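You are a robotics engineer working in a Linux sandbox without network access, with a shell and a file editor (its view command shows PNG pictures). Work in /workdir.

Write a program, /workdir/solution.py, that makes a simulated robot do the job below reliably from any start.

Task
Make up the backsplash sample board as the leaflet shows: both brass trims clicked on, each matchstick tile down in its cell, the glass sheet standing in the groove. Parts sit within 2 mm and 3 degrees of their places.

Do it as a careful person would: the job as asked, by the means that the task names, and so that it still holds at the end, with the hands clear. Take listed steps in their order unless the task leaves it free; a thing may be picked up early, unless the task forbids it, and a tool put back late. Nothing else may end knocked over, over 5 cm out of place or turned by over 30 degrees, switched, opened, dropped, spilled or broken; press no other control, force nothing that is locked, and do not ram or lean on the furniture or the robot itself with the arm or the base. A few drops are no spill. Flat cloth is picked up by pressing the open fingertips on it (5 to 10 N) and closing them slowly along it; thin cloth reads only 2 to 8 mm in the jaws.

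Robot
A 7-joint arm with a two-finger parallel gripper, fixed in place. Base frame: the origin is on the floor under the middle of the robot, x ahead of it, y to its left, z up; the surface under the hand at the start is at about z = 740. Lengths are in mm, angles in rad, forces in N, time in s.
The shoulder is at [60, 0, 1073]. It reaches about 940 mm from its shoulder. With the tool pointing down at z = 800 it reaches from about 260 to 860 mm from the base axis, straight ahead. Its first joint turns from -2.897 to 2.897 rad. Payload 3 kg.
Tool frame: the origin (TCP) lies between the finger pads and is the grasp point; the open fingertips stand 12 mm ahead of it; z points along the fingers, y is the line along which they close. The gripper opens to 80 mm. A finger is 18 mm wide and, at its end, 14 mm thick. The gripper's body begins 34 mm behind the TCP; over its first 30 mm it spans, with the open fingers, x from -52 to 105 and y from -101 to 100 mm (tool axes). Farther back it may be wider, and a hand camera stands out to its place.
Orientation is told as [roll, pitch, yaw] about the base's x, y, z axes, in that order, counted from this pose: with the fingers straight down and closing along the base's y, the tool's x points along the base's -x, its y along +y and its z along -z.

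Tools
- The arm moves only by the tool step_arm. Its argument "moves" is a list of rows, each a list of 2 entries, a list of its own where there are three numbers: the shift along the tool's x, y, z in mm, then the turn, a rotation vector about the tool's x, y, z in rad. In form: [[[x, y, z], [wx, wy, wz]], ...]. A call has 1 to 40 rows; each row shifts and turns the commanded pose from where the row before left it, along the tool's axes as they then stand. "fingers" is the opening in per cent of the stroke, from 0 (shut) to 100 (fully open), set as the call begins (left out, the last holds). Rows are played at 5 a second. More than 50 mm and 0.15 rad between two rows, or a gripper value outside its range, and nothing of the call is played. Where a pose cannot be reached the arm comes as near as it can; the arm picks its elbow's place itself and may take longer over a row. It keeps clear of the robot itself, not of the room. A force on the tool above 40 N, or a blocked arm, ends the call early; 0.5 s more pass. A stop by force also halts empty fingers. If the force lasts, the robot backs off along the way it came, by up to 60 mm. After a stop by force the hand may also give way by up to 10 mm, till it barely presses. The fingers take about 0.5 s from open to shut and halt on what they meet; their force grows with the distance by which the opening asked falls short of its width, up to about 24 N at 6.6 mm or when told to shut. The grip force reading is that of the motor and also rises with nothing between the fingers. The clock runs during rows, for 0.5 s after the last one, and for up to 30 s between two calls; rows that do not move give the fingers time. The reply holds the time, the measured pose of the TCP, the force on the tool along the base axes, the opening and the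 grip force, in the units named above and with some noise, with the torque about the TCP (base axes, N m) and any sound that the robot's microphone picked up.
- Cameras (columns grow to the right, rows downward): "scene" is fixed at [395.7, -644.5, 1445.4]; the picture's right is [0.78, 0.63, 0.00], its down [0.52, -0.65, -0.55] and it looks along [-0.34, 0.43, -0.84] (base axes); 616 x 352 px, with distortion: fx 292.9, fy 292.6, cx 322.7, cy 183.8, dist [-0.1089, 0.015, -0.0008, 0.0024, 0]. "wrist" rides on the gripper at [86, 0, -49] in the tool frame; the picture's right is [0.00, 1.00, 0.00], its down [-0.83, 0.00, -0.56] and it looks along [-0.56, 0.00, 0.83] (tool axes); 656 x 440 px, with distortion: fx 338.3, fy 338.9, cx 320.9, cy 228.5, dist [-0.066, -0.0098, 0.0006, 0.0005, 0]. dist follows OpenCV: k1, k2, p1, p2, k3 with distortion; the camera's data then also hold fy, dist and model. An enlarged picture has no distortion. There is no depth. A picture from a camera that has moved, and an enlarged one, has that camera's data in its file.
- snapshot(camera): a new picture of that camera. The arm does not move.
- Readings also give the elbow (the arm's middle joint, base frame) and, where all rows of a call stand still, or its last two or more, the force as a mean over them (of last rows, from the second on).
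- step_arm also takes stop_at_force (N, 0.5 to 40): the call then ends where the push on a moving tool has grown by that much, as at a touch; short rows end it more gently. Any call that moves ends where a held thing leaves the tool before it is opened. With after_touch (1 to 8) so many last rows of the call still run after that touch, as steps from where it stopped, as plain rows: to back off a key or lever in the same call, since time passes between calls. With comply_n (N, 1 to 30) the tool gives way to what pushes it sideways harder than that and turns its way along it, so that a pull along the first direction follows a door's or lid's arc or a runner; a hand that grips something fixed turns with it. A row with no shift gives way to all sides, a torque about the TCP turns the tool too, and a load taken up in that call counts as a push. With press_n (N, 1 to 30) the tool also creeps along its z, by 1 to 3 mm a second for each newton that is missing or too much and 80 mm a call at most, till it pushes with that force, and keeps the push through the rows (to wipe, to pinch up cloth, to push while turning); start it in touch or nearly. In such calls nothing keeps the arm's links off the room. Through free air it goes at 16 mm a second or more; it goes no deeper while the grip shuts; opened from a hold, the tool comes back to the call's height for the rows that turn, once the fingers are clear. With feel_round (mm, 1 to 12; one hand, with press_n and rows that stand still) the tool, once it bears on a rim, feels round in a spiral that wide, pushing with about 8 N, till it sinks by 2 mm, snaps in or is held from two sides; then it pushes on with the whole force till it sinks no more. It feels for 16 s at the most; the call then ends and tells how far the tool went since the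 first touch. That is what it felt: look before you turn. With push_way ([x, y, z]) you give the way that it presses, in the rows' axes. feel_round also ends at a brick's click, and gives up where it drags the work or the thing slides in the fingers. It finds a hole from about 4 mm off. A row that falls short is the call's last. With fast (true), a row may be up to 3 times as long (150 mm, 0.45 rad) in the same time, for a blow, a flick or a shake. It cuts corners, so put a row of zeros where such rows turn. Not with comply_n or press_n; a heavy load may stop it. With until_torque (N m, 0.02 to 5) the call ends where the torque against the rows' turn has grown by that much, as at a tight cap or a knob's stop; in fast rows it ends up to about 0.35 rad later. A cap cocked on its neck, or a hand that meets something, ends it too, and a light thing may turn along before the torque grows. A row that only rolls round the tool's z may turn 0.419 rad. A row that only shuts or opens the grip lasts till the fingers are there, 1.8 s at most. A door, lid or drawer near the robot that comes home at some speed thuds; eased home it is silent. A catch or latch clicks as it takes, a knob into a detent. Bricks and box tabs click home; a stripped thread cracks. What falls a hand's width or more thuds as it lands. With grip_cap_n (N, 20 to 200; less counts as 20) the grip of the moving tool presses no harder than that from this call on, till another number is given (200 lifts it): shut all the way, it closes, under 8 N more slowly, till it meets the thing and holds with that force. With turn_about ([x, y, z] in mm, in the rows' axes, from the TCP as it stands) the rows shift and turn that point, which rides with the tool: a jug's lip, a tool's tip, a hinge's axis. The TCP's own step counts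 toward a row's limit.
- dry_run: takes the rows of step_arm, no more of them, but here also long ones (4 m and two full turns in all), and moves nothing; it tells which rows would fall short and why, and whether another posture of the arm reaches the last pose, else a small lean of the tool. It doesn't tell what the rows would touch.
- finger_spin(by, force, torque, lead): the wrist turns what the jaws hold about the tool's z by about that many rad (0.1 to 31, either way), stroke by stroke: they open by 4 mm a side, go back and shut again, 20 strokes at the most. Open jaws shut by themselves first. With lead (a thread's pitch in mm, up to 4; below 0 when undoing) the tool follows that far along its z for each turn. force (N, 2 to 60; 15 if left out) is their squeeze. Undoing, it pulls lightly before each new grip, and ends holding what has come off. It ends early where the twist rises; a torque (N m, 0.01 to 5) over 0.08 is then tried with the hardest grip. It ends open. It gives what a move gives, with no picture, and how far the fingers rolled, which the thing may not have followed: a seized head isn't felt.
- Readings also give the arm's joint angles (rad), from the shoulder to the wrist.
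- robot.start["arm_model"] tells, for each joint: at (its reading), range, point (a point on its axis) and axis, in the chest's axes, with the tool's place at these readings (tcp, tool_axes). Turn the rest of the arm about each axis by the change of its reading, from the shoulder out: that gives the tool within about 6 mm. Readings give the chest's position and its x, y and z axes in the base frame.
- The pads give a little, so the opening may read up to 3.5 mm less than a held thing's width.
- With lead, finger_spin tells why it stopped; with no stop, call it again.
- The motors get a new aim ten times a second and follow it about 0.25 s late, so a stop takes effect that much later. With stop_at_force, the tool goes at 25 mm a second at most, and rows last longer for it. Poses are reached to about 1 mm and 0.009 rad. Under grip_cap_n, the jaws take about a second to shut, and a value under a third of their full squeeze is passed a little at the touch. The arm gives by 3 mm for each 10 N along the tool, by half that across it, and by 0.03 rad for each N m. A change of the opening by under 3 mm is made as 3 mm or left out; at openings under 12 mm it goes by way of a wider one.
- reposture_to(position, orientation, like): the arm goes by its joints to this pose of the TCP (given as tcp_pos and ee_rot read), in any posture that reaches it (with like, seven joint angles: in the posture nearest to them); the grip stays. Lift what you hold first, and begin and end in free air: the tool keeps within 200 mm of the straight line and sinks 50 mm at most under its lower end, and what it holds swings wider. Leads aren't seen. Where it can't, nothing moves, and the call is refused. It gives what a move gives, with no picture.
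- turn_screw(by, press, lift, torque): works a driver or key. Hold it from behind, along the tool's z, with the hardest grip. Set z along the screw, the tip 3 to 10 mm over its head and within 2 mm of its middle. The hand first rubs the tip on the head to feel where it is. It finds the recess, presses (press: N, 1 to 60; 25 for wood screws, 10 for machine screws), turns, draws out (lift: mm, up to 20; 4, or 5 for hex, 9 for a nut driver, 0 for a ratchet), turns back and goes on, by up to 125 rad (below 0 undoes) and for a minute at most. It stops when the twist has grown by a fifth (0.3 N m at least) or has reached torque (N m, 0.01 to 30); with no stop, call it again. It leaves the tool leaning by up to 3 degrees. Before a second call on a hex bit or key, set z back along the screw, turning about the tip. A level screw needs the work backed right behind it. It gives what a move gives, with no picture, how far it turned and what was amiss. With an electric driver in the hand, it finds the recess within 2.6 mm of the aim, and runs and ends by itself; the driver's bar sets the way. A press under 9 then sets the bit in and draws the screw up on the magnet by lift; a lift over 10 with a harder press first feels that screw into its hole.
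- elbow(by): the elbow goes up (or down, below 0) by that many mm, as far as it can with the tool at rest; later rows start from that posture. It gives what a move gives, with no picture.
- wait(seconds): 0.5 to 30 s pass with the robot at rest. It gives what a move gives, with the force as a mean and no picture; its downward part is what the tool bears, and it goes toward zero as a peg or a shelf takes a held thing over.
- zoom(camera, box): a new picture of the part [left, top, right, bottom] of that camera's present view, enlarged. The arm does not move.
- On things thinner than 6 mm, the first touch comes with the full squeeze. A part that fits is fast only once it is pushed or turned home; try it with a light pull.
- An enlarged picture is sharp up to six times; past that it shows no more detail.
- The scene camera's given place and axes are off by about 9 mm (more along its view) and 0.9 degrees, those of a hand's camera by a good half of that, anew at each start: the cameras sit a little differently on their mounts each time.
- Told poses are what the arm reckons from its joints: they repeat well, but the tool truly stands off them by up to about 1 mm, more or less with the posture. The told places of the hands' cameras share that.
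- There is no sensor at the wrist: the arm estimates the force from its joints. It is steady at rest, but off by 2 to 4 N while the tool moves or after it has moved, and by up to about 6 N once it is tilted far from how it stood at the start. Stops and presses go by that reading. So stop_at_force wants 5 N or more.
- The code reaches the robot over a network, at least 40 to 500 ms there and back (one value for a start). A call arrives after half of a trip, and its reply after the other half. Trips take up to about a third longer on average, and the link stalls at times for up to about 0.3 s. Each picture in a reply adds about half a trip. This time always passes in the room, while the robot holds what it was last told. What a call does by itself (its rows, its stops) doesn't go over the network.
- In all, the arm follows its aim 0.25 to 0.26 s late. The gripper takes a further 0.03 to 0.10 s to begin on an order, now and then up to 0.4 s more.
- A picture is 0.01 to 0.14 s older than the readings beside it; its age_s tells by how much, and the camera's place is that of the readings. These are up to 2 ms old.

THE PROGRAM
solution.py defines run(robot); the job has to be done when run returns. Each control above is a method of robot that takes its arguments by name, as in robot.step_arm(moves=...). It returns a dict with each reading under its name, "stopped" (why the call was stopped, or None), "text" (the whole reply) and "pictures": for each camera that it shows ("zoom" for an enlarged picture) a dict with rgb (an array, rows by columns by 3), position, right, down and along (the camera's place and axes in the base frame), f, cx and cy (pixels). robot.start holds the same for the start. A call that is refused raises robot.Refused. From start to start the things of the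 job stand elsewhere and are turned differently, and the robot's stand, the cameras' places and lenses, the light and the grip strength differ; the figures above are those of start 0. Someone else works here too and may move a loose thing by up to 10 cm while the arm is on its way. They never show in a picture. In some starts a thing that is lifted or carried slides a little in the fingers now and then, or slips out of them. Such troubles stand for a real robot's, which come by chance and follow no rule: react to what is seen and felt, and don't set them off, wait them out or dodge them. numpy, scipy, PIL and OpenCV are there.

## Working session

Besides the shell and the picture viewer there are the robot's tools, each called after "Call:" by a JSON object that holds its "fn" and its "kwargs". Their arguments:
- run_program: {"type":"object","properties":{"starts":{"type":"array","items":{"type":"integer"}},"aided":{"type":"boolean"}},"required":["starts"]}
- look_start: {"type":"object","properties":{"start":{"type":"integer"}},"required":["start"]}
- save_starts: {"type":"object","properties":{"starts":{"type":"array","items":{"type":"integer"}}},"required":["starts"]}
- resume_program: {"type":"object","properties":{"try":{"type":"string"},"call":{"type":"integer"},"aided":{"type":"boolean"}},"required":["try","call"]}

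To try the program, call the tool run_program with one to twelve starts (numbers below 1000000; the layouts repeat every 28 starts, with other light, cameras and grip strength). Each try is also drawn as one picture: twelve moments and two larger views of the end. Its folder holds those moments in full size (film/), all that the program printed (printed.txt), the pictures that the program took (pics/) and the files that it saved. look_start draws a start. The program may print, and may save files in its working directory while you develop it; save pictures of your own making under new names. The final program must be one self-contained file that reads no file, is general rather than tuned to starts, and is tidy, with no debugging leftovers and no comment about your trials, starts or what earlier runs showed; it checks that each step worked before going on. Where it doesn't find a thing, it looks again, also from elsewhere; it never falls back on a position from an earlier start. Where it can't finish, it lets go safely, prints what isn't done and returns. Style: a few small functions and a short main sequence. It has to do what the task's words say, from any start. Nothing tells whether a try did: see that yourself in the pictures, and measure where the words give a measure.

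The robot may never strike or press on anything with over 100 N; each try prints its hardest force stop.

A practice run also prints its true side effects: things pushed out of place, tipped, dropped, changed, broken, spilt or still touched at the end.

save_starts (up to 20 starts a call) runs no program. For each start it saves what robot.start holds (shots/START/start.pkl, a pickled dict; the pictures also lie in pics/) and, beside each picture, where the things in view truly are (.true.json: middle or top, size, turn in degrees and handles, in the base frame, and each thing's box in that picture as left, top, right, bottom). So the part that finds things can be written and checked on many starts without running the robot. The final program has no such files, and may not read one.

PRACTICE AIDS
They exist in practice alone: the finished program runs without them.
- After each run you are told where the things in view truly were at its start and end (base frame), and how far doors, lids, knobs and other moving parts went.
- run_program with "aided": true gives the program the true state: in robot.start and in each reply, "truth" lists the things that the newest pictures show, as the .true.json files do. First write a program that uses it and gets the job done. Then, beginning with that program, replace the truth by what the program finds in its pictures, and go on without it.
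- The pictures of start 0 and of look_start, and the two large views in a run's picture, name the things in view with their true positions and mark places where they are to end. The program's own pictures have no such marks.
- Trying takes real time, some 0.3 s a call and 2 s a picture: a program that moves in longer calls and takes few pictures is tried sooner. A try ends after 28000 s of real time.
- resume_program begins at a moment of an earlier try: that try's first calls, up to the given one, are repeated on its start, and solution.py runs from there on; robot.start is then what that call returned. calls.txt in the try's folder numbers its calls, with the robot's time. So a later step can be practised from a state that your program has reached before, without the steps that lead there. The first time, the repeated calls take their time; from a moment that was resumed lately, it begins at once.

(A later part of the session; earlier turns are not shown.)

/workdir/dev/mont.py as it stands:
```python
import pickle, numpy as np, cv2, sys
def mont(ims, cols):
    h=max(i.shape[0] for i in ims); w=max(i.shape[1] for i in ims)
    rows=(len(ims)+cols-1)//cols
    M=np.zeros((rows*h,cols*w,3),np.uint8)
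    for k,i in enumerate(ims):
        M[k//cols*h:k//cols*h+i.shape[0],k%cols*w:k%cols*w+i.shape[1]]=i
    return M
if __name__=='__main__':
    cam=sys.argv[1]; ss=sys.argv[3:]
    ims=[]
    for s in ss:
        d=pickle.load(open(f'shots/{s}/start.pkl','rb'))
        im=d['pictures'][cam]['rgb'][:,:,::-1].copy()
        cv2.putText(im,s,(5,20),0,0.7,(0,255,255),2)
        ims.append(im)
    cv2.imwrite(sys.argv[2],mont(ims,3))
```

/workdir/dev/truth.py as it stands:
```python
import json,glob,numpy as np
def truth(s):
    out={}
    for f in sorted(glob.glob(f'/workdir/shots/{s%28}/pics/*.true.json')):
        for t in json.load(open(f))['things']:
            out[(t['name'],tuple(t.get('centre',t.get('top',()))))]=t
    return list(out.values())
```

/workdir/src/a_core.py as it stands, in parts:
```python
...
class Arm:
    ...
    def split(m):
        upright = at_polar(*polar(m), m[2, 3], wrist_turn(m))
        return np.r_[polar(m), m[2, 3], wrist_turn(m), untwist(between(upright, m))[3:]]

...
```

```bash
cd /workdir && cat src/f_act.py dev/hooks.py dev/build.sh dev/common.py
```

```text
# ---------------------------------------------------------------- the handwork

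class Fitter:
    """Fetches the parts and sets them on the board."""

    def __init__(self, arm, camera, bench):
        self.arm, self.camera, self.bench = arm, camera, bench

    def path_to(self, hand, width):
        return self.bench.route(self.arm.aim, hand, finger_points(max(width, self.arm.width)))

    def go(self, hand, width):
        self.arm.travel(self.path_to(hand, width), fingers=opening(width))

    def rise(self, height):
        self.arm.move(raised(self.arm.aim, height))

    def let_go(self):
        """Set down whatever is held, open the fingers and get clear."""
        if self.arm.reading["grasp_force"] > 8 and self.arm.width > 2:
            self.arm.move(raised(self.arm.aim, SURFACE_Z + TIP - self.arm.aim[2, 3]), step=4, stop_at_force=6)
            self.arm.fingers(self.arm.width + RELEASE)
        self.rise(max(20.0, SURFACE_Z + 130 - self.arm.aim[2, 3]))

    def look_over(self, at):
        """Take stock of the table round a place."""
        distance, bearing = polar(at)
        yaws = (np.pi, 0.0) if distance > 480 else (0.0, np.pi)
        for height, yaw in itertools.product((280, 350, 430), yaws):
            hand = overlook(np.clip(distance, 300, 780), bearing, yaw, height)
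            path = self.path_to(hand, STROKE)
            if self.bench.headroom(self.bench.heights(), hand, finger_points(STROKE)) > 15 and self.arm.can_follow(path):
                self.arm.travel(path, fingers=100)
                return self.bench.take_stock([self.camera.look()])
        raise Trouble("there is no pose to look from")

    def look_at_glass(self, glass, reach):
        """The glass as it shows from the side that faces the board's middle."""
        side = min((glass.at @ pose(yaw=turn) for turn in (np.pi / 2, -np.pi / 2)),
                   key=lambda m: between(m, self.bench.board)[0, 3])
        self.go(facing(raised(side, 25), 270), STROKE)
        view = self.camera.look(corners(glass.at, np.add(glass.size, 4 * reach + 20)))
        return glass.fitted(view, reach), view

    def find(self, goal, choices):
        """A loose part for the place, freshly seen; one that can be gripped as it lies comes first."""
        def awkward(part):
            heights = self.bench.heights([part])
            return [not any(free_grips(self.bench, heights, part, some)) for some in (choices, grips(part))]

        for attempt in range(6):
            known = sorted((part for part in self.bench.loose if part.like(goal)), key=awkward)
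            if not known:
                LOG("survey again", attempt)
                self.bench.take_stock(list(survey(self.arm, self.camera, self.bench.board)))
                continue
            if goal.kind == "glass":
                seen = [self.look_at_glass(known[0], 6.0)[0]]
                known[0].at = seen[0].at
                LOG("glass", seen[0].at[:3, 3], seen[0].share)
                return known[0]
            seen = [part for part in self.look_over(known[0].at) if part.like(goal)]
            if seen:
                return min(seen, key=lambda part: (awkward(part), gap(part.at, known[0].at)))
        raise Trouble("it was not found")

    def drag(self, part):
        """Slide a part over the table, under the fingertips, to where it can be gripped."""
        refused = []
        for hand, shift in drags(self.bench, part):
            if len(refused) == 40:
                break
            if any(hand is other for other in refused):
                continue
            approach = self.path_to(raised(hand, 30), 0)
            if not self.arm.can_follow(approach + [raised(hand, -3), pose(*shift) @ hand]):
                refused.append(hand)
                continue
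            LOG("drag", part.at[:2, 3], polar(part.at)[0], "by", shift[:2], "turn", wrist_turn(hand), "tilt", np.arccos(hand[2, 2]), "refused", len(refused))
            self.arm.travel(approach, fingers=0)
            self.arm.move(raised(hand, 10))
            if not self.arm.move(raised(hand, -4), step=1.5, stop_at_force=5) and self.arm.aim[2, 3] < hand[2, 3] + 3:
                self.arm.move(raised(self.arm.aim, -2.5))
                shift = shift * min(1.0, 120 / np.linalg.norm(shift))
                self.arm.move(pose(*shift) @ self.arm.aim, step=5, stop_at_force=15)
                LOG("dragged", self.arm.reading["force"], self.arm.reading["stopped"])
                part.at = pose(*(self.arm.aim - hand)[:2, 3]) @ part.at
            self.rise(50)
            return
        raise Trouble("it can be neither gripped nor slid")

    def pick(self, part, grip):
        """Take the part; False, with the hand clear again, if it is not where it was seen."""
        self.go(raised(part.at @ grip.hand, 75), grip.gape)
        seen = part
        if part.kind != "glass":
            seen = confirm(self.camera.look(corners(part.at, np.add(part.size, (40, 40, 0)))), part)
            LOG("hover", seen and (untwist(between(part.at, seen.at))[[0, 1, 5]] * [1, 1, 57], round(seen.share, 2)))
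        if seen is None:
            return False
        hand = seen.at @ grip.hand
        self.arm.move(raised(hand, 24 if part.kind == "glass" else 13))
        if self.arm.move(hand, step=3, settle=1, stop_at_force=7):
            self.arm.fingers(0)
            LOG("gripped", grip.span, self.arm.width, self.arm.reading["grasp_force"])
            if -3.5 < self.arm.width - grip.span < 1.0:
                self.bench.loose.remove(part)
                return True
            self.arm.fingers(grip.gape)
        LOG("pick failed", self.arm.reading["stopped"])
        self.rise(60)
        return False

    def first_grip(self, part, choices):
        """The first of the grips that is free and that the arm can get to, or None."""
        for grip in itertools.islice(free_grips(self.bench, self.bench.heights([part]), part, choices), 12):
            hand = part.at @ grip.hand
            if self.arm.can_follow(self.path_to(raised(hand, 75), grip.gape) + [raised(hand, -2)]):
                LOG("grip", part.at[:2, 3], polar(part.at)[0], grip.hand[:2, 3], grip.span, grip.gape, "turn", wrist_turn(hand))
                return grip

    def bring(self, part, grip, hand):
        load = under(replace(part, at=np.linalg.inv(grip.hand)), 6.0)
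        self.arm.travel(self.bench.route(self.arm.aim, hand, np.vstack([load, finger_points(grip.span)])))

    def lay_over(self, part, grip, choices):
        """Lay the held part down where it can be taken in a better way."""
        hand = next(layovers(self.bench, part, grip, choices), part.at @ grip.hand)
        LOG("layover", hand[:2, 3])
        self.bring(part, grip, raised(hand, 16))
        self.set_down(grip, hand)
        self.bench.loose.append(replace(part, at=hand @ np.linalg.inv(grip.hand)))

    def fetch(self, goal):
        """Get a part for the place into the fingers, and tell how it is held."""
        choices = useful_grips(self.bench, goal)
        for _ in range(10):
            part = self.find(goal, choices)
            useful = self.first_grip(part, choices)
            grip = useful or self.first_grip(part, grips(part))
            if grip is None:
                self.drag(part)
            elif self.pick(part, grip):
                if useful:
                    return grip
                self.lay_over(part, grip, choices)
        raise Trouble("it could not be picked up")

    def carry(self, goal, grip):
        """Bring the held part over its place; gives the pose at which to let it go."""
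        arm, heights = self.arm, self.bench.heights()
        options = list(set_downs(self.bench, heights, goal, grip))
        hand = max(options, key=lambda m: (round(m[2, 2], 3), -abs(wrist_turn(m) - wrist_turn(arm.aim))))
        self.bring(goal, grip, raised(hand, 32 if goal.kind == "glass" else 16))
        if goal.kind == "glass":
            return hand
        held = replace(goal, at=arm.measured @ np.linalg.inv(grip.hand))
        view = self.camera.look(corners(held.at, np.add(held.size, (30, 30, 10))))
        held.at = view.hand @ np.linalg.inv(grip.hand)
        seen = held.fitted(view, 5.0, *(("xzp", "xyzp") if grip.span < goal.size[0] else ("yzr", "yz")))
        LOG("in hand", untwist(between(held.at, seen.at)) * [1, 1, 1, 57, 57, 57], seen.share, "lean", np.arccos(hand[2, 2]))
        if not seen.clear:
            return hand
        better = set_downs(self.bench, heights, goal, replace(grip, hand=between(seen.at, view.hand)))
        return min(better, key=lambda m: gap(m, hand), default=hand)

    def set_down(self, grip, hand):
        """Lower the held part till it is at its height or touches, and let go."""
        self.arm.move(raised(hand, 8), settle=1)
        self.arm.move(hand, step=2, settle=1, stop_at_force=6)
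        LOG("down", self.arm.measured[:3, 3] - hand[:3, 3], hand[2, 3], self.arm.reading["force"], bool(self.arm.reading["stopped"]))
        self.arm.fingers(grip.span + RELEASE)
        self.rise(30)

    def stand_glass(self, goal, grip, hand):
        """Lower the glass into the groove, feeling along it if an end is caught."""
        for along, across in ((0, 0), (2.5, 0), (-2.5, 0), (5, 0), (-5, 0), (0, 2), (0, -2), (8, 0), (-8, 0), (11, 0), (-11, 0)):
            aim = pose(*goal.at[:3, :2] @ (along, across)) @ hand
            self.arm.move(raised(self.arm.aim, max(0.0, aim[2, 3] + 26 - self.arm.aim[2, 3])))
            self.arm.move(raised(aim, 26), settle=1)
            self.arm.move(raised(aim, -4), step=2, stop_at_force=6)
            LOG("glass down", along, across, self.arm.measured[2, 3] - hand[2, 3], self.arm.reading["force"], self.arm.reading["torque"])
            if self.arm.measured[2, 3] < hand[2, 3] + 6:
                self.arm.fingers(grip.span + 14)
                self.rise(50)
                return
        raise Trouble("it does not go into the groove")

    def over(self, goal):
        """The pose of the shut fingers on the middle of a part in its place."""
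        heights = self.bench.heights()
        hands = [goal.at @ pose(0, 0, goal.size[2] / 2 + TIP, turn) for turn in np.arange(4) * np.pi / 2]
        hands = [hand for hand in hands if reachable(hand)]
        return min(hands, key=lambda m: (self.bench.headroom(heights, m, np.empty((0, 3)), TIGHT_BODY) < 0,
                                         abs(wrist_turn(m) - wrist_turn(self.arm.aim))))

    def press(self, goal):
        """Press a tile or a trim home; True if it is in its place then."""
        hand = self.over(goal)
        self.go(raised(hand, 70), 0)
        view = self.camera.look(corners(goal.at, np.add(goal.size, (40, 40, 0))))
        seen = goal.fitted(view, 4.0)
        LOG("laid", untwist(between(goal.at, seen.at))[[0, 1, 5]] * [1, 1, 57], seen.share, support(view, goal.outline, goal.at), colour_at(view, apply(goal.at, top_points(goal.size, 3.0))))
        snaps = self.arm.snaps
        self.arm.move(raised(hand, 9))
        self.arm.move(raised(hand, -9), step=2, stop_at_force=26 if goal.kind == "brass" else 8)
        height = self.arm.measured[2, 3] - hand[2, 3]
        LOG("pressed", height, self.arm.reading["force"], self.arm.snaps - snaps)
        self.rise(30)
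        return self.arm.snaps > snaps if goal.kind == "brass" else abs(height) < 1.2

    def fit(self, goal):
        """Put one part in its place."""
        for _ in range(3):
            try:
                grip = self.fetch(goal)
                hand = self.carry(goal, grip)
                if goal.kind == "glass":
                    self.stand_glass(goal, grip, hand)
                    self.bench.laid.append(goal)
                    seen, view = self.look_at_glass(goal, 4.0)
                    LOG("glass laid", untwist(between(goal.at, seen.at))[[0, 1, 5]] * [1, 1, 57], seen.share)
                    return True
                self.set_down(grip, hand)
                done = self.press(goal)
                self.bench.laid.append(goal)
                return done
            except Trouble as trouble:
                LOG("TROUBLE", trouble, self.arm.reading["text"][:600].replace("\n", " | "))
                self.let_go()
        return False


def run(robot):
    arm = Arm(robot)
    camera = Camera(arm)
    board = calibrate(arm, camera)
    LOG("SURVEY")
    fitter = Fitter(arm, camera, Bench(board, list(survey(arm, camera, board))))
    LOG("board", board[:2, 3], np.degrees(yaw_of(board)), len(fitter.bench.loose))
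    for index, goal in enumerate(places(board)):
        LOG("=====", index, goal.kind, goal.size[0], "call", _CALLS[0])
        if not fitter.fit(goal):
            print("Not done:", index, goal.kind)
    fitter.go(overlook(*polar(board), np.pi, 330), STROKE)
    camera.look()


import pickle, time as _time, traceback as _tb
np.set_printoptions(precision=2, suppress=True, linewidth=200)
_LOG = open("log.txt", "w")
_VIEWS, _CALLS, _STATE = [], [0], {}
def LOG(*a):
    print(*[round(float(x), 2) if isinstance(x, (float, np.floating)) else x for x in a], file=_LOG, flush=True)
_look = Camera.look
def _rec(self, points=None):
    v = _look(self, points)
    _STATE["correction"] = self.correction
    pic = dict(v.picture); pic["rgb"] = cv2.imencode(".png", np.ascontiguousarray(pic["rgb"]))[1]
    _VIEWS.append((pic, v.width))
    LOG("  view", len(_VIEWS) - 1, "t", self.arm.reading["t"], "call", _CALLS[0])
    return v
Camera.look = _rec
_init = Bench.__init__
def _bench(self, board, views):
    _STATE["board"], _STATE["survey"] = board, len(_VIEWS) - len(views)
    _init(self, board, views)
Bench.__init__ = _bench
class _Counted:
    def __init__(self, robot): self._r = robot
    def __getattr__(self, name):
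        f = getattr(self._r, name)
        if name in ("start", "Refused"): return f
        def call(**k):
            _CALLS[0] += 1
            r = f(**k)
            if name == "step_arm" and (r.get("heard") or r["stopped"] and "stop_at_force" not in k or "40" in str(r["stopped"])):
                LOG("  EVENT", _CALLS[0], r["t"], r.get("heard"), r["stopped"], r["tcp_pos"], r["width"])
            return r
        return call
_run = run
def run(robot):
    try:
        _run(_Counted(robot))
    except Exception:
        LOG(_tb.format_exc()); raise
    finally:
        pickle.dump((_VIEWS, _STATE.get("board"), _STATE.get("correction"), _STATE.get("survey")), open("log.pkl", "wb"))
#!/bin/bash
# usage: dev/build.sh [extra files...]  (dev build with hooks)
cd /workdir; cat src/*.py dev/hooks.py "$@" > solution.py; python -m pyflakes solution.py 2>/dev/null | head; python -c "import ast;ast.parse(open('solution.py').read())"
import pickle,sys,glob,time
sys.path.insert(0,'/workdir/dev')
from truth import truth
from mont import mont
import glob as _g
for _f in sorted(_g.glob('/workdir/src/*.py')): exec(compile(open(_f).read(),_f,'exec'))
np.set_printoptions(precision=2,suppress=True,linewidth=190)
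def LOG(*a): pass
def _pic(p):
    return dict(p,rgb=cv2.imdecode(p['rgb'],1)) if p['rgb'].ndim<3 else p
class _Views:
    def __init__(s,log,corr): s.log,s.corr=log,corr
    def __len__(s): return len(s.log)
    def __getitem__(s,k):
        if isinstance(k,slice): return [s[i] for i in range(*k.indices(len(s)))]
        return View(_pic(s.log[k][0]),s.corr,s.log[k][1])
def load(run):
    d=pickle.load(open(f'/workdir/runs/{run}/log.pkl','rb'))
    v=_Views(d[0],d[2]); first=d[3] if len(d)>3 else len(v)-7
    v.survey=lambda: v[first:first+7]
    return v,d[1]
def show(ims,cols,name='a',scale=1):
    m=mont([np.clip(np.nan_to_num(i if i.ndim==3 else np.dstack([i]*3)),0,255).astype(np.uint8)[:,:,::-1] for i in ims],cols)
    cv2.imwrite(f'/workdir/v/{name}.png',cv2.resize(m,None,fx=scale,fy=scale,interpolation=cv2.INTER_AREA))
```

```bash
cd /workdir && cat runs/016_start0/log.txt | grep -v "^  view" | cut -c1-220; ls runs/016_start0; nproc; free -g
```

```text
cal 0.93 [587.76  -5.07 756.09]
cal 0.92 [579.33  -5.71 756.74]
cal 0.97 [579.41  -5.78 756.66]
cal 0.99 [588.85   4.64 756.14]
cal 0.94 [588.44   4.17 755.89]
cal 1.0 [580.8    6.4  756.14]
SURVEY
board [583.23  -0.03] -0.17 20
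===== 0 brass 114.5 call 30
grip [710.58 334.18] 731.38 [0. 0.] 13.8 27.8 turn 0.77
hover (array([-1.04,  1.58, -0.01]), np.float64(1.0))
gripped 13.8 13.2 24.3
in hand [ 1.22 -0.11 -3.41 -0.   -1.83  0.  ] 0.98 lean nan
down [ 0.31 -0.06 -0.13] 783.94 [1.5, 0.1, 0.8] False
laid [ 0.95  0.22 -0.34] 0.96 0.89 [ 5.04 -0.77  0.05]
  EVENT 49 115.2 snap stopped in row 9: the force on the tool changed by as much as was asked; the commanded pose now lies on the row's line, as far along as the tool got [583.7, 114.8, 785.5] 0.0
pressed 0.06 [-1.8, 0.1, 5.9] 1
===== 1 brass 114.5 call 50
grip [440.84  54.07] 384.66 [0. 0.] 13.8 27.8 turn -1.15
hover (array([-0.27,  0.61, -0.14]), np.float64(0.96))
gripped 13.8 13.0 23.8
in hand [ 1.09  0.15 -0.71  0.   -0.18 -0.  ] 1.0 lean 0.25
down [0.39 0.07 0.62] 784.22 [2.1, -1.3, 1.4] False
laid [0.42 0.47 0.16] 0.81 0.87 [ 4.67 -0.8   0.06]
  EVENT 69 154.7 snap None [582.3, -114.4, 785.4] 0.0
pressed 0.13 [-7.0, 2.7, 24.9] 1
===== 2 teal 74.0 call 70
grip [451.32 246.86] 462.68 [0. 0.] 74.0 80.0 turn 2.41
hover (array([-0.1 , -0.79,  0.09]), np.float64(0.71))
gripped 74.0 0.0 18.7
pick failed None
grip [ 663.64 -379.68] 713.12 [0. 0.] 74.0 80.0 turn 2.12
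hover (array([-1.58, -0.02,  0.08]), np.float64(0.87))
gripped 74.0 73.1 23.8
in hand [ 0.    1.89 -0.77 -3.08  0.   -0.  ] 0.96 lean nan
down [ 0.9   0.19 -0.04] 785.98 [0.2, 0.3, 0.9] False
laid [0.22 0.09 0.65] 0.87 0.71 [4.25 1.53 1.14]
pressed -0.03 [-0.1, 0.2, 3.5] 0
===== 3 white 48.0 call 104
grip [ 692.07 -265.64] 685.62 [ 8. -0.] 15.0 29.0 turn 2.36
hover (array([-0.86, -0.55, -0.17]), np.float64(0.74))
gripped 15.0 14.1 24.4
layover [ 599.74 -393.58]
down [ 0.52 -0.34  0.11] 757.4 [0.8, 0.0, 2.5] False
grip [ 594.5 -389.5] 661.36 [0. 0.] 48.0 62.0 turn 1.57
hover (array([-0.96, -0.08,  0.48]), np.float64(0.96))
gripped 48.0 47.0 23.7
in hand [ 0.    1.35 -1.12 -2.38 -0.   -0.  ] 1.0 lean nan
down [ 0.4  -0.28 -0.19] 784.29 [0.7, 0.0, 0.5] False
laid [-0.13 -0.73  0.02] 0.85 0.62 [ 5.47 -0.02  0.  ]
pressed 0.41 [-0.1, 0.3, 2.4] 0
===== 4 blue 74.0 call 138
grip [723.5  165.77] 683.9 [0. 0.] 74.0 80.0 turn 0.04
hover (array([-0.94, -0.54, -0.37]), np.float64(0.65))
gripped 74.0 73.1 23.7
in hand [ 0.    1.23 -1.36 -1.54 -0.   -0.  ] 1.0 lean nan
down [ 0.33 -0.14 -0.12] 785.89 [0.4, 0.1, 1.0] False
laid [ 0.45 -0.16  0.73] 0.69 0.75 [ 4.43  0.92 -0.04]
pressed -0.56 [-0.2, -0.6, 3.8] 0
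===== 5 white 100.0 call 158
grip [ 543.14 -422.64] 641.91 [0. 0.] 15.0 29.0 turn 0.32
hover (array([-0.75,  0.24,  0.09]), np.float64(0.89))
gripped 15.0 14.1 24.0
in hand [-0.37 -0.02 -1.55  0.   -0.22  0.  ] 0.87 lean nan
down [-0.53 -0.22 -0.38] 784.04 [-0.6, -0.3, 1.8] False
laid [-0.61  0.28 -0.05] 1.0 0.85 [ 5.5  -0.02  0.01]
pressed -0.08 [-0.2, -0.2, 3.1] 0
===== 6 grey 100.0 call 178
grip [ 749.94 -425.36] 810.53 [-26.   0.] 15.0 29.0 turn 0.85
hover (array([ 0.26,  1.09, -0.93]), np.float64(0.87))
gripped 15.0 14.1 24.2
in hand [ 2.71 -0.14 -0.99  0.   -2.85 -0.  ] 1.0 lean nan
down [-0.25  0.3  -0.7 ] 784.53 [-0.3, -0.1, 1.3] False
laid [ 2.05 -0.71 -0.05] 0.87 0.37 [4.56 0.1  0.02]
pressed 2.53 [1.4, -0.2, 2.3] 0
===== 7 blue 48.0 call 198
grip [ 453.99 -278.92] 482.73 [0. 0.] 15.0 29.0 turn 1.5
hover (array([-0.11,  0.18,  0.01]), np.float64(0.83))
gripped 15.0 14.1 24.0
in hand [ 1.21 -0.07 -1.43  0.    0.03  0.  ] 1.0 lean nan
down [-0.4  -0.18 -0.07] 784.01 [0.5, -0.8, 2.1] False
laid [ 0.39  1.03 -0.08] 0.91 0.7 [4.1  1.18 0.02]
pressed 0.02 [-0.1, -0.6, 2.7] 0
===== 8 teal 74.0 call 218
survey again 0
grip [502.95 249.55] 508.4 [0. 0.] 15.0 29.0 turn 0.82
hover (array([-0.09,  0.68,  0.11]), np.float64(1.0))
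gripped 15.0 14.1 23.9
in hand [ 0.91  0.01 -1.28 -0.    0.16  0.  ] 0.96 lean nan
down [0.48 0.09 0.26] 784.03 [0.9, -0.6, 1.9] False
laid [-0.51  0.04 -0.04] 1.0 1.0 [4.47 1.48 1.1 ]
pressed -0.12 [-0.6, -1.5, 3.7] 0
===== 9 white 74.0 call 252
grip [548.32 418.83] 643.33 [0. 0.] 15.0 29.0 turn -1.02
hover (array([-0.95, -0.2 ,  0.04]), np.float64(1.0))
gripped 15.0 14.1 23.7
in hand [ 1.07  0.12 -0.46  0.    0.12  0.  ] 1.0 lean nan
down [-0.81 -0.33  1.55] 784.02 [-1.2, -0.2, 3.8] False
laid [ 0.81 -0.16 -0.05] 1.0 0.87 [5.57 0.   0.  ]
pressed 1.74 [0.5, -1.0, 3.0] 0
===== 10 grey 74.0 call 272
grip [539.8  200.92] 520.17 [0. 0.] 15.0 29.0 turn -0.24
hover (array([-0.03, -0.  ,  0.19]), np.float64(0.87))
gripped 15.0 14.1 23.6
in hand [ 0.89  0.02 -1.4  -0.   -0.05 -0.  ] 0.96 lean nan
down [-0.    0.53 -0.18] 784.01 [1.0, -1.0, 2.2] False
laid [ 0.86 -0.04 -0.03] 1.0 0.87 [4.45 0.1  0.01]
pressed -0.08 [-0.3, -0.2, 3.6] 0
===== 11 white 74.0 call 293
grip [ 363.22 -273.49] 408.33 [0. 0.] 15.0 29.0 turn 1.98
hover (array([-0.7 , -0.21, -0.01]), np.float64(0.98))
gripped 15.0 14.1 23.6
in hand [ 0.73  0.09 -0.32 -0.    0.82 -0.  ] 0.96 lean nan
down [0.12 0.35 0.24] 784.16 [0.8, -0.8, 0.8] False
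laid [-0.38  0.32 -0.11] 1.0 1.0 [ 5.55 -0.02  0.  ]
pressed -0.12 [0.0, 0.9, 1.6] 0
===== 12 teal 48.0 call 313
grip [426.61 162.42] 400.98 [0. 0.] 15.0 29.0 turn -0.14
hover (array([ 1.4 ,  0.4 , -0.22]), np.float64(0.87))
gripped 15.0 14.1 24.2
in hand [ 2.28 -0.13 -2.8   0.   -0.89  0.  ] 1.0 lean nan
down [ 0.54 -0.24  0.13] 784.17 [0.4, 0.1, 2.0] False
laid [ 0.98 -0.68 -0.01] 1.0 0.63 [4.37 1.18 0.88]
pressed -0.3 [0.5, -0.2, 2.0] 0
===== 13 teal 100.0 call 333
grip [763.62 -44.12] 705.0 [-26.   0.] 15.0 29.0 turn -0.83
hover (array([-1.21, -0.34,  0.2 ]), np.float64(0.87))
gripped 15.0 14.1 24.0
in hand [ 1.38  0.04 -4.78 -0.    5.83 -0.  ] 0.97 lean nan
down [0.22 0.61 0.67] 785.06 [1.5, -0.8, 0.8] False
laid [ 0.51 -0.1   0.44] 0.87 0.74 [4.48 1.19 0.89]
pressed -0.6 [-0.7, -0.1, 1.7] 0
===== 14 blue 100.0 call 354
drag [ 566.41 -303.58] 590.43 by [ -3.84 -31.77] turn -1.42 tilt 0.35 refused 0
dragged [1.8, 3.8, 10.2] None
grip [ 563.44 -334.86] 604.64 [0. 0.] 15.0 29.0 turn 0.21
hover (array([0.05, 0.65, 0.04]), np.float64(0.87))
gripped 15.0 14.1 24.2
in hand [ 0.59 -0.06 -1.62 -0.   -0.63 -0.  ] 1.0 lean nan
down [-0.1   0.15  0.25] 784.12 [1.0, -1.1, 1.7] False
laid [-0.3   0.19 -0.08] 1.0 1.0 [4.36 1.12 0.  ]
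pressed 0.1 [-0.7, -0.7, 2.9] 0
===== 15 white 48.0 call 385
drag [ 755.37 -127.36] 706.94 by [ 7.6 71.6] turn 0.43 tilt 0.28 refused 0
dragged [2.2, -2.1, 0.9] None
drag [ 756.73 -119.84] 706.96 by [ 7.53 63.56] turn 0.4 tilt 0.18 refused 0
dragged [1.6, -2.6, 2.0] None
drag [762.14 -86.44] 707.44 by [18.97 25.77] turn 0.39 tilt 0.18 refused 0
dragged [-0.8, -3.5, 6.6] None
grip [777.1  -69.08] 720.42 [-8.  0.] 15.0 29.0 turn -0.28
hover (array([-1.28,  0.22, -0.08]), np.float64(1.0))
gripped 15.0 14.1 24.1
in hand [ 1.15  0.05 -1.08 -0.    0.62 -0.  ] 1.0 lean nan
down [ 0.17 -0.13 -0.5 ] 784.12 [1.0, -1.3, 0.9] False
laid [ 0.55  0.47 -0.22] 1.0 0.87 [ 5.51 -0.02  0.  ]
pressed -0.19 [0.6, 0.2, 2.2] 0
===== 16 grey 100.0 call 435
grip [361.31 382.46] 486.89 [0. 0.] 15.0 29.0 turn -1.03
hover (array([ 0.44, -0.2 ,  0.03]), np.float64(0.8))
gripped 15.0 14.1 24.8
in hand [ 0.02  0.08 -0.11 -0.   -0.06  0.  ] 0.93 lean nan
down [ 0.72  0.18 -0.24] 784.01 [0.3, -0.9, 1.0] False
laid [ 1.49 -0.5   0.02] 0.96 0.87 [4.59 0.1  0.02]
pressed -0.03 [-0.1, -0.2, 2.0] 0
===== 17 blue 48.0 call 456
grip [621.3  215.99] 601.42 [0. 0.] 15.0 29.0 turn 0.28
hover (array([-0.12,  0.39, -0.31]), np.float64(0.87))
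gripped 15.0 14.1 23.8
in hand [ 2.74 -0.35 -2.85 -0.   -1.81 -0.  ] 1.0 lean nan
down [ 0.07  0.42 -0.14] 784.34 [-0.4, -0.5, 0.9] False
laid [-0.18  0.37 -0.38] 0.98 1.0 [4.31 1.14 0.  ]
pressed 2.9 [0.9, 0.9, 1.0] 0
===== 18 glass 200.0 call 477
glass [ 622.29 -189.94  793.  ] 0.74
grip [ 622.29 -189.94] 593.51 [0. 0.] 6.0 20.0 turn 0.33
gripped 6.0 5.9 23.7
  EVENT 485 1090.1 None stopped in row 4: the held thing left the tool; the commanded pose is now the measured one [621.5, -189.3, 886.6] 0.0
TROUBLE the arm did not get where it was sent t: 1090.1 | tcp_pos: [621.5, -189.3, 886.6] | ee_rot: [0.002, 0.002, 0.007] | force: [0.5, -0.6, 0.0] | torque: [0.22, -0.1, -0.04] | width: 0.0 | grasp_force: 17.2 | joint a
survey again 0
survey again 1
TROUBLE the arm did not get where it was sent t: 1139.9 | tcp_pos: [463.8, 142.4, 1087.0] | ee_rot: [0.009, 0.488, -2.817] | force: [0.2, -1.4, 1.7] | torque: [0.19, 0.03, -0.15] | width: 80.0 | grasp_force: 0.1 | joint 
survey again 0
TROUBLE the arm did not get where it was sent t: 1153.4 | tcp_pos: [460.6, 153.8, 1087.6] | ee_rot: [0.012, 0.489, -2.798] | force: [0.5, -0.6, 2.2] | torque: [0.14, 0.05, -0.12] | width: 80.0 | grasp_force: 0.0 | joint 
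calls.txt
film
film.png
log.pkl
log.txt
pics
printed.txt
solution.py
2
               total        used        free      shared  buff/cache   available
Mem:               3           0           3           0           0           3
Swap:              0           0           0
```

View /workdir/start0/pics/000_scene.png

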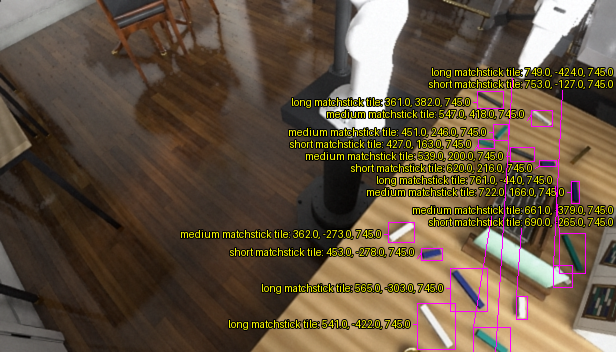

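```bash
cd /workdir && ls dev runs && cat dev/showlog.py && python dev/showlog.py 2 0.8 017_start0:0,1
```

```text
dev:
base.py
boards.pkl
build.sh
cal.pkl
collect.py
common.py
exp1.py
exp2.py
exp3.py
exp4.py
exp5.py
fit1.py
fit2.py
fit3.py
hooks.py
mont.py
short.py
showlog.py
t2.py
t_bench.py
t_board.py
t_cal.py
t_cal2.py
t_dist.py
t_div.py
t_feat.py
t_plan.py
t_spot.py
t_x.py
truth.py
x0.pkl

runs:
002_start1
004_start0
005_start0
006_start0
007_start0
008_start0
009_start0
009_start1
009_start11
009_start13
009_start17
009_start2
009_start3
009_start4
009_start5
009_start7
010_start0
010_start11
010_start19
010_start4
011_start19
012_start19
013_start0
014_start0
015_start0
016_start0
017_start0
exec(open('/workdir/dev/common.py').read())
ims=[]
for spec in sys.argv[3:]:
    run,idx=spec.split(':'); v,_=load(run)
    for k in idx.split(','):
        im=cv2.resize(v[int(k)].rgb,(656,440)); cv2.putText(im,f'{run}:{k}',(5,22),0,0.8,(255,0,255),2); ims.append(im)
show(ims,int(sys.argv[1]),scale=float(sys.argv[2]))
```

View /workdir/v/a.png

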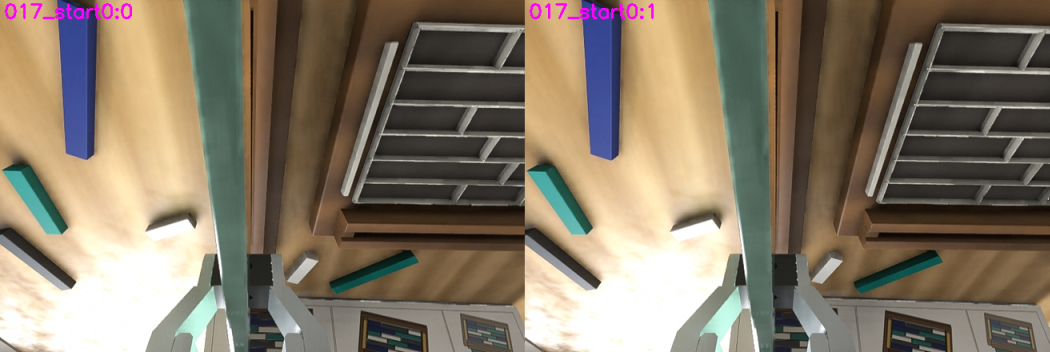

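```bash
cd /workdir && cat dev/exp5.py; cat runs/017_start0/log.txt | head -60; cat dev/truth.py; cat runs/016_start0/printed.txt | head; sed -n 470,500p runs/016_start0/calls.txt | cut -c1-250
```

```text
def things(robot, name):
    T=robot.snapshot(camera='wrist')['truth']
    T=T['things'] if isinstance(T,dict) else T
    return [t for t in T if name in t['name']]
def _run(robot):
    arm=Arm(robot); camera=Camera(arm); r=np.radians
    def q(tag): LOG(tag,arm.reading['t'],arm.reading['joint angles'],arm.reading['elbow'],arm.reading['tcp_pos'])
    arm.travel(arc(arm.aim,pose(560,-100,900,2.8),900)); q('turned')
    arm.reading=robot.elbow(by=60); q('elbow'); LOG(arm.reading['text'][-200:])
    arm.travel(arc(arm.aim,pose(560,-100,900,0),900)); q('back')
    arm.reading=robot.elbow(by=60); q('elbow')
    g=pose(621.5,-190.5,812.4,0.01); h=pose(665.8,0,848.4,np.pi/2)
    for k in range(8):
        arm.travel(arc(arm.aim,raised(g,50),900),fingers=25); arm.move(g,step=10,settle=1); arm.fingers(0)
        if arm.width<3: LOG('no glass'); break
        ok=True
        for tag,goal in (('up',raised(g,36)),('over',h),('back',raised(g,36))):
            ok=arm.move(goal,step=25,settle=1)
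            t=things(robot,'glass')
            LOG(k,tag,ok,arm.width,arm.reading['force'],[(np.round(between(arm.measured,pose(*x['centre']))[:3,3],1),x['tilt']) for x in t])
            if not ok: break
        if k<2 or not ok: camera.look()
        if ok: arm.move(g,step=4,stop_at_force=6)
        arm.fingers(20); arm.move(raised(arm.aim,60))
    at=pose(451,246,745,r(81))
    for k in range(10):
        G=pose(0,0,11.9)
        arm.travel(arc(arm.aim,raised(at@G,70),900 if k==0 else 0),fingers=36)
        t=min(things(robot,'tile'),key=lambda t:np.hypot(*(np.array(t['centre'][:2])-at[:2,3]))); at=pose(*t['centre'],wrap(r(t['yaw']),0.7,np.pi))
        arm.move(raised(at@G,20)); arm.move(at@G,step=10,settle=1); arm.fingers(0)
        if arm.width<3: LOG('no tile'); arm.move(raised(arm.aim,60)); continue
        ok=arm.follow(arc(arm.aim,pose(400,50,810,0),810),settle=1)
        t=min(things(robot,'tile'),key=lambda t:np.hypot(*(np.array(t['centre'][:2])-arm.aim[:2,3])))
        LOG(k,'tile',ok,np.round(between(arm.measured,pose(*t['centre']))[:3,3],1),t['tilt'],t['centre'])
        if ok: ok=arm.follow(arc(arm.aim,at@G,810),settle=1)
        if not ok: at=pose(*arm.aim[:2,3],745)
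        arm.fingers(25); arm.move(raised(arm.aim,40))
turned 6.2 [0.321, 0.188, -0.51, 2.354, 0.157, 0.632, -3.11] [196.0, 3.0, 1369.9] [560.7, -99.6, 899.7]
elbow 7.5 [0.321, 0.188, -0.51, 2.354, 0.157, 0.632, -3.108] [196.0, 3.0, 1369.9] [560.7, -99.6, 899.7]
157, 0.632, -3.108]
elbow: [196.0, 3.0, 1369.9]
out of reach, approached as far as the arm can: row 1
chest position: [0.1, 0.1, 1072.9]
chest axes: [[1.0, 0.0, 0.0], [0.0, 1.0, 0.0], [0.0, 0.0, 1.0]]
back 13.9 [0.763, 0.279, -0.942, 2.351, 0.374, 0.654, -0.468] [202.8, 44.0, 1363.0] [560.1, -99.6, 899.8]
elbow 15.4 [0.574, 0.223, -0.757, 2.358, 0.258, 0.634, -0.386] [198.8, 22.2, 1368.0] [560.4, -99.3, 899.7]
0 up True 5.9 [0.4, 0.8, -1.8] []
0 over True 5.9 [1.1, 0.3, -2.1] []
0 back True 5.9 [0.2, 0.0, -2.6] []
  view 0 t 32.8 call 14
1 up True 5.9 [0.0, -0.3, -2.7] []
1 over True 5.9 [0.6, -0.7, -1.7] []
1 back True 5.9 [2.0, -0.8, -1.3] []
  view 1 t 57.5 call 27
2 up True 5.9 [-0.1, -0.5, -2.2] []
2 over True 5.9 [0.0, -0.8, -1.0] []
2 back True 5.9 [1.2, -0.6, -2.2] []
3 up True 5.9 [0.5, 0.3, -1.8] []
3 over True 5.9 [0.4, -0.4, -1.6] []
3 back True 5.9 [0.5, 0.5, -1.7] []
4 up True 5.9 [0.2, -0.3, -1.7] []
4 over True 5.9 [-0.6, -0.8, -1.5] []
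4 back True 5.9 [0.1, 0.0, -2.7] []
5 up True 5.9 [0.4, 0.3, -1.9] []
5 over True 5.9 [0.6, -0.2, -0.9] []
5 back True 5.9 [-0.5, -0.4, -0.7] []
6 up True 5.9 [0.4, 0.4, -2.3] []
6 over True 5.9 [0.1, -0.3, -1.3] []
6 back True 5.9 [0.7, -0.1, -2.3] []
7 up True 5.9 [0.7, -0.1, -1.6] []
7 over True 5.9 [-0.1, -1.0, -0.9] []
7 back True 5.9 [0.8, 0.8, -1.1] []
0 tile True [ -1.2  -0.4 -11.7] 0 [400.0, 50.0, 798.0]
1 tile True [ -1.7   0.5 -13.4] 0 [399.0, 51.0, 796.0]
2 tile True [ -1.4  -0.3 -12.2] 0 [399.0, 50.0, 798.0]
3 tile True [ -1.3   0.1 -11.8] 0 [399.0, 50.0, 798.0]
4 tile True [ -1.3   0.2 -11. ] 0 [399.0, 50.0, 799.0]
5 tile True [ -1.4   0.7 -12.1] 1 [398.0, 51.0, 798.0]
6 tile True [ -0.7   0.6 -11.3] 0 [399.0, 51.0, 799.0]
7 tile True [ -0.4   0.6 -11.9] 1 [399.0, 51.0, 798.0]
8 tile True [ -0.8  -0.1 -12.1] 0 [399.0, 51.0, 798.0]
9 tile True [ -1.2   0.  -12.2] 0 [399.0, 50.0, 798.0]
import json,glob,numpy as np
def truth(s):
    out={}
    for f in sorted(glob.glob(f'/workdir/shots/{s%28}/pics/*.true.json')):
        for t in json.load(open(f))['things']:
            out[(t['name'],tuple(t.get('centre',t.get('top',()))))]=t
    return list(out.values())
solution.py:1069: RuntimeWarning: invalid value encountered in arccos
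  LOG("in hand", untwist(between(held.at, seen.at)) * [1, 1, 1, 57, 57, 57], seen.share, "lean", np.arccos(hand[2, 2]))
Not done: 6 grey
Not done: 9 white
Not done: 17 blue
Not done: 18 glass
470 1057.0 s step_arm
471 1058.8 s step_arm
472 1060.2 s step_arm
473 1062.6 s step_arm
474 1063.2 s zoom
475 1065.3 s step_arm
476 1067.6 s step_arm
477 1068.9 s step_arm
478 1076.2 s step_arm
479 1076.7 s zoom
480 1077.5 s dry_run
481 1082.3 s step_arm
482 1083.9 s step_arm
483 1087.0 s step_arm
484 1088.4 s step_arm
485 1090.1 s step_arm
486 1091.4 s step_arm
487 1098.6 s step_arm
488 1099.0 s zoom
489 1103.1 s step_arm
490 1103.6 s zoom
491 1107.6 s step_arm
492 1108.1 s zoom
493 1112.2 s step_arm
494 1112.7 s zoom
495 1116.5 s step_arm
496 1117.0 s zoom
497 1120.8 s step_arm
498 1121.3 s zoom
499 1125.1 s step_arm
500 1125.6 s zoom
```

```bash
cd /workdir && python - <<'E'
import sys,collections
sys.path.insert(0,'dev')
from truth import truth
import glob
print(sorted(int(p.split('/')[-1]) for p in glob.glob('shots/*')))
for t in truth(0): print({k:v for k,v in t.items() if k not in('box',)})
c=collections.Counter()
for s in range(28):
    for n,k in collections.Counter(t['name'] for t in truth(s)).items(): c[n]=max(c[n],k)
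print(c)
E
cat dev/t_bench.py; cat dev/t_plan.py
```

```text
[0, 1, 2, 3, 4, 5, 6, 7, 8, 9, 10, 11, 12, 13, 14, 15, 16, 17, 18, 19, 20, 21, 22, 23, 24, 25, 26, 27, 28, 29]
{'name': 'medium matchstick tile', 'centre': [451.0, 246.0, 745.0], 'size': [74.0, 15.0, 10.0], 'yaw': 81.0, 'tilt': 0, 'foot_top_z': [740.0, 750.0]}
{'name': 'short matchstick tile', 'centre': [690.0, -265.0, 745.0], 'size': [48.0, 15.0, 10.0], 'yaw': 112.0, 'tilt': 0, 'foot_top_z': [740.0, 750.0]}
{'name': 'medium matchstick tile', 'centre': [722.0, 166.0, 745.0], 'size': [74.0, 15.0, 10.0], 'yaw': 106.0, 'tilt': 0, 'foot_top_z': [740.0, 750.0]}
{'name': 'long matchstick tile', 'centre': [541.0, -422.0, 745.0], 'size': [100.0, 15.0, 10.0], 'yaw': -23.0, 'tilt': 0, 'foot_top_z': [740.0, 750.0]}
{'name': 'long matchstick tile', 'centre': [361.0, 382.0, 745.0], 'size': [100.0, 15.0, 10.0], 'yaw': 173.0, 'tilt': 0, 'foot_top_z': [740.0, 750.0]}
{'name': 'short matchstick tile', 'centre': [620.0, 216.0, 745.0], 'size': [48.0, 15.0, 10.0], 'yaw': -143.0, 'tilt': 0, 'foot_top_z': [740.0, 750.0]}
{'name': 'medium matchstick tile', 'centre': [661.0, -379.0, 745.0], 'size': [74.0, 15.0, 10.0], 'yaw': -1.0, 'tilt': 0, 'foot_top_z': [740.0, 750.0]}
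{'name': 'medium matchstick tile', 'centre': [362.0, -273.0, 745.0], 'size': [74.0, 15.0, 10.0], 'yaw': -108.0, 'tilt': 0, 'foot_top_z': [740.0, 750.0]}
{'name': 'medium matchstick tile', 'centre': [539.0, 200.0, 745.0], 'size': [74.0, 15.0, 10.0], 'yaw': -171.0, 'tilt': 0, 'foot_top_z': [740.0, 750.0]}
{'name': 'medium matchstick tile', 'centre': [547.0, 418.0, 745.0], 'size': [74.0, 15.0, 10.0], 'yaw': 162.0, 'tilt': 0, 'foot_top_z': [740.0, 750.0]}
{'name': 'short matchstick tile', 'centre': [427.0, 163.0, 745.0], 'size': [48.0, 15.0, 10.0], 'yaw': 16.0, 'tilt': 0, 'foot_top_z': [740.0, 750.0]}
{'name': 'long matchstick tile', 'centre': [761.0, -44.0, 745.0], 'size': [100.0, 15.0, 10.0], 'yaw': -49.0, 'tilt': 0, 'foot_top_z': [740.0, 750.0]}
{'name': 'long matchstick tile', 'centre': [565.0, -303.0, 745.0], 'size': [100.0, 15.0, 10.0], 'yaw': -22.0, 'tilt': 0, 'foot_top_z': [740.0, 750.0]}
{'name': 'short matchstick tile', 'centre': [753.0, -127.0, 745.0], 'size': [48.0, 15.0, 10.0], 'yaw': -21.0, 'tilt': 0, 'foot_top_z': [740.0, 750.0]}
{'name': 'long matchstick tile', 'centre': [749.0, -424.0, 745.0], 'size': [100.0, 15.0, 10.0], 'yaw': 15.0, 'tilt': 0, 'foot_top_z': [740.0, 750.0]}
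{'name': 'short matchstick tile', 'centre': [453.0, -278.0, 745.0], 'size': [48.0, 15.0, 10.0], 'yaw': 51.0, 'tilt': 0, 'foot_top_z': [740.0, 750.0]}
Counter({'medium matchstick tile': 6, 'short matchstick tile': 5, 'long matchstick tile': 5, 'glass sheet': 1})
exec(open('/workdir/dev/common.py').read())
from collections import Counter
ims=[]
for run in sys.argv[1:] or '010_start0 010_start4 010_start11 010_start19'.split():
    views,board=load(run); views=views.survey()
    t=time.time(); b=Bench(board,views); t1=time.time(); H=b.heights(); gl=[p for p in b.loose if p.kind=="glass"][0]
    want=Counter((c,l-4) for c,m,l in cells()); want[('brass',TRIM_SIZE[0])]=2
    have=Counter((p.kind,p.size[0]) for p in b.loose)
    print(run,'%.1f %.2f'%(t1-t,time.time()-t1),'glass',gl.at[:3,3],'%.1f %.2f'%(np.degrees(yaw_of(gl.at)),gl.share),'missing',dict(want-have),'extra',dict(have-want))
    im=np.dstack([np.clip(H*8+40,0,255),np.clip(H*2.5+12,0,255),np.clip(H,0,255)])[::-1,::-1]
    ims.append(im)
show(ims,2 if len(ims)<5 else 4,scale=.7 if len(ims)<5 else .5)
exec(open('/workdir/dev/common.py').read())
for run in sys.argv[1:]:
    views,board=load(run); b=Bench(board,views.survey()); out=[]
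    for k,goal in enumerate(places(board)):
        t=time.time(); ch=useful_grips(b,goal)
        c=[p for p in b.loose if p.like(goal)]
        if not c or not ch: out.append(f'{k}:MISSING {len(ch)}'); continue
        aw=lambda p:[not any(free_grips(b,b.heights([p]),p,s)) for s in (ch,grips(p))]
        p=min(c,key=aw)
        if aw(p)[1]:
            d=next(drags(b,p),None)
            out.append(f'{k}:{p.kind}{p.size[0]:.0f} r{polar(p.at)[0]:.0f} '+('NONE' if d is None else f'd{np.linalg.norm(d[1]):.0f} t{np.arccos(d[0][2,2]):.2f}'))
        elif aw(p)[0]:
            h=next(layovers(b,p,next(free_grips(b,b.heights([p]),p,grips(p))),ch),None); out.append(f'{k}:lay '+('NONE' if h is None else ''))
        b.loose.remove(p); b.laid.append(goal)
    print(run,'; '.join(out))
```

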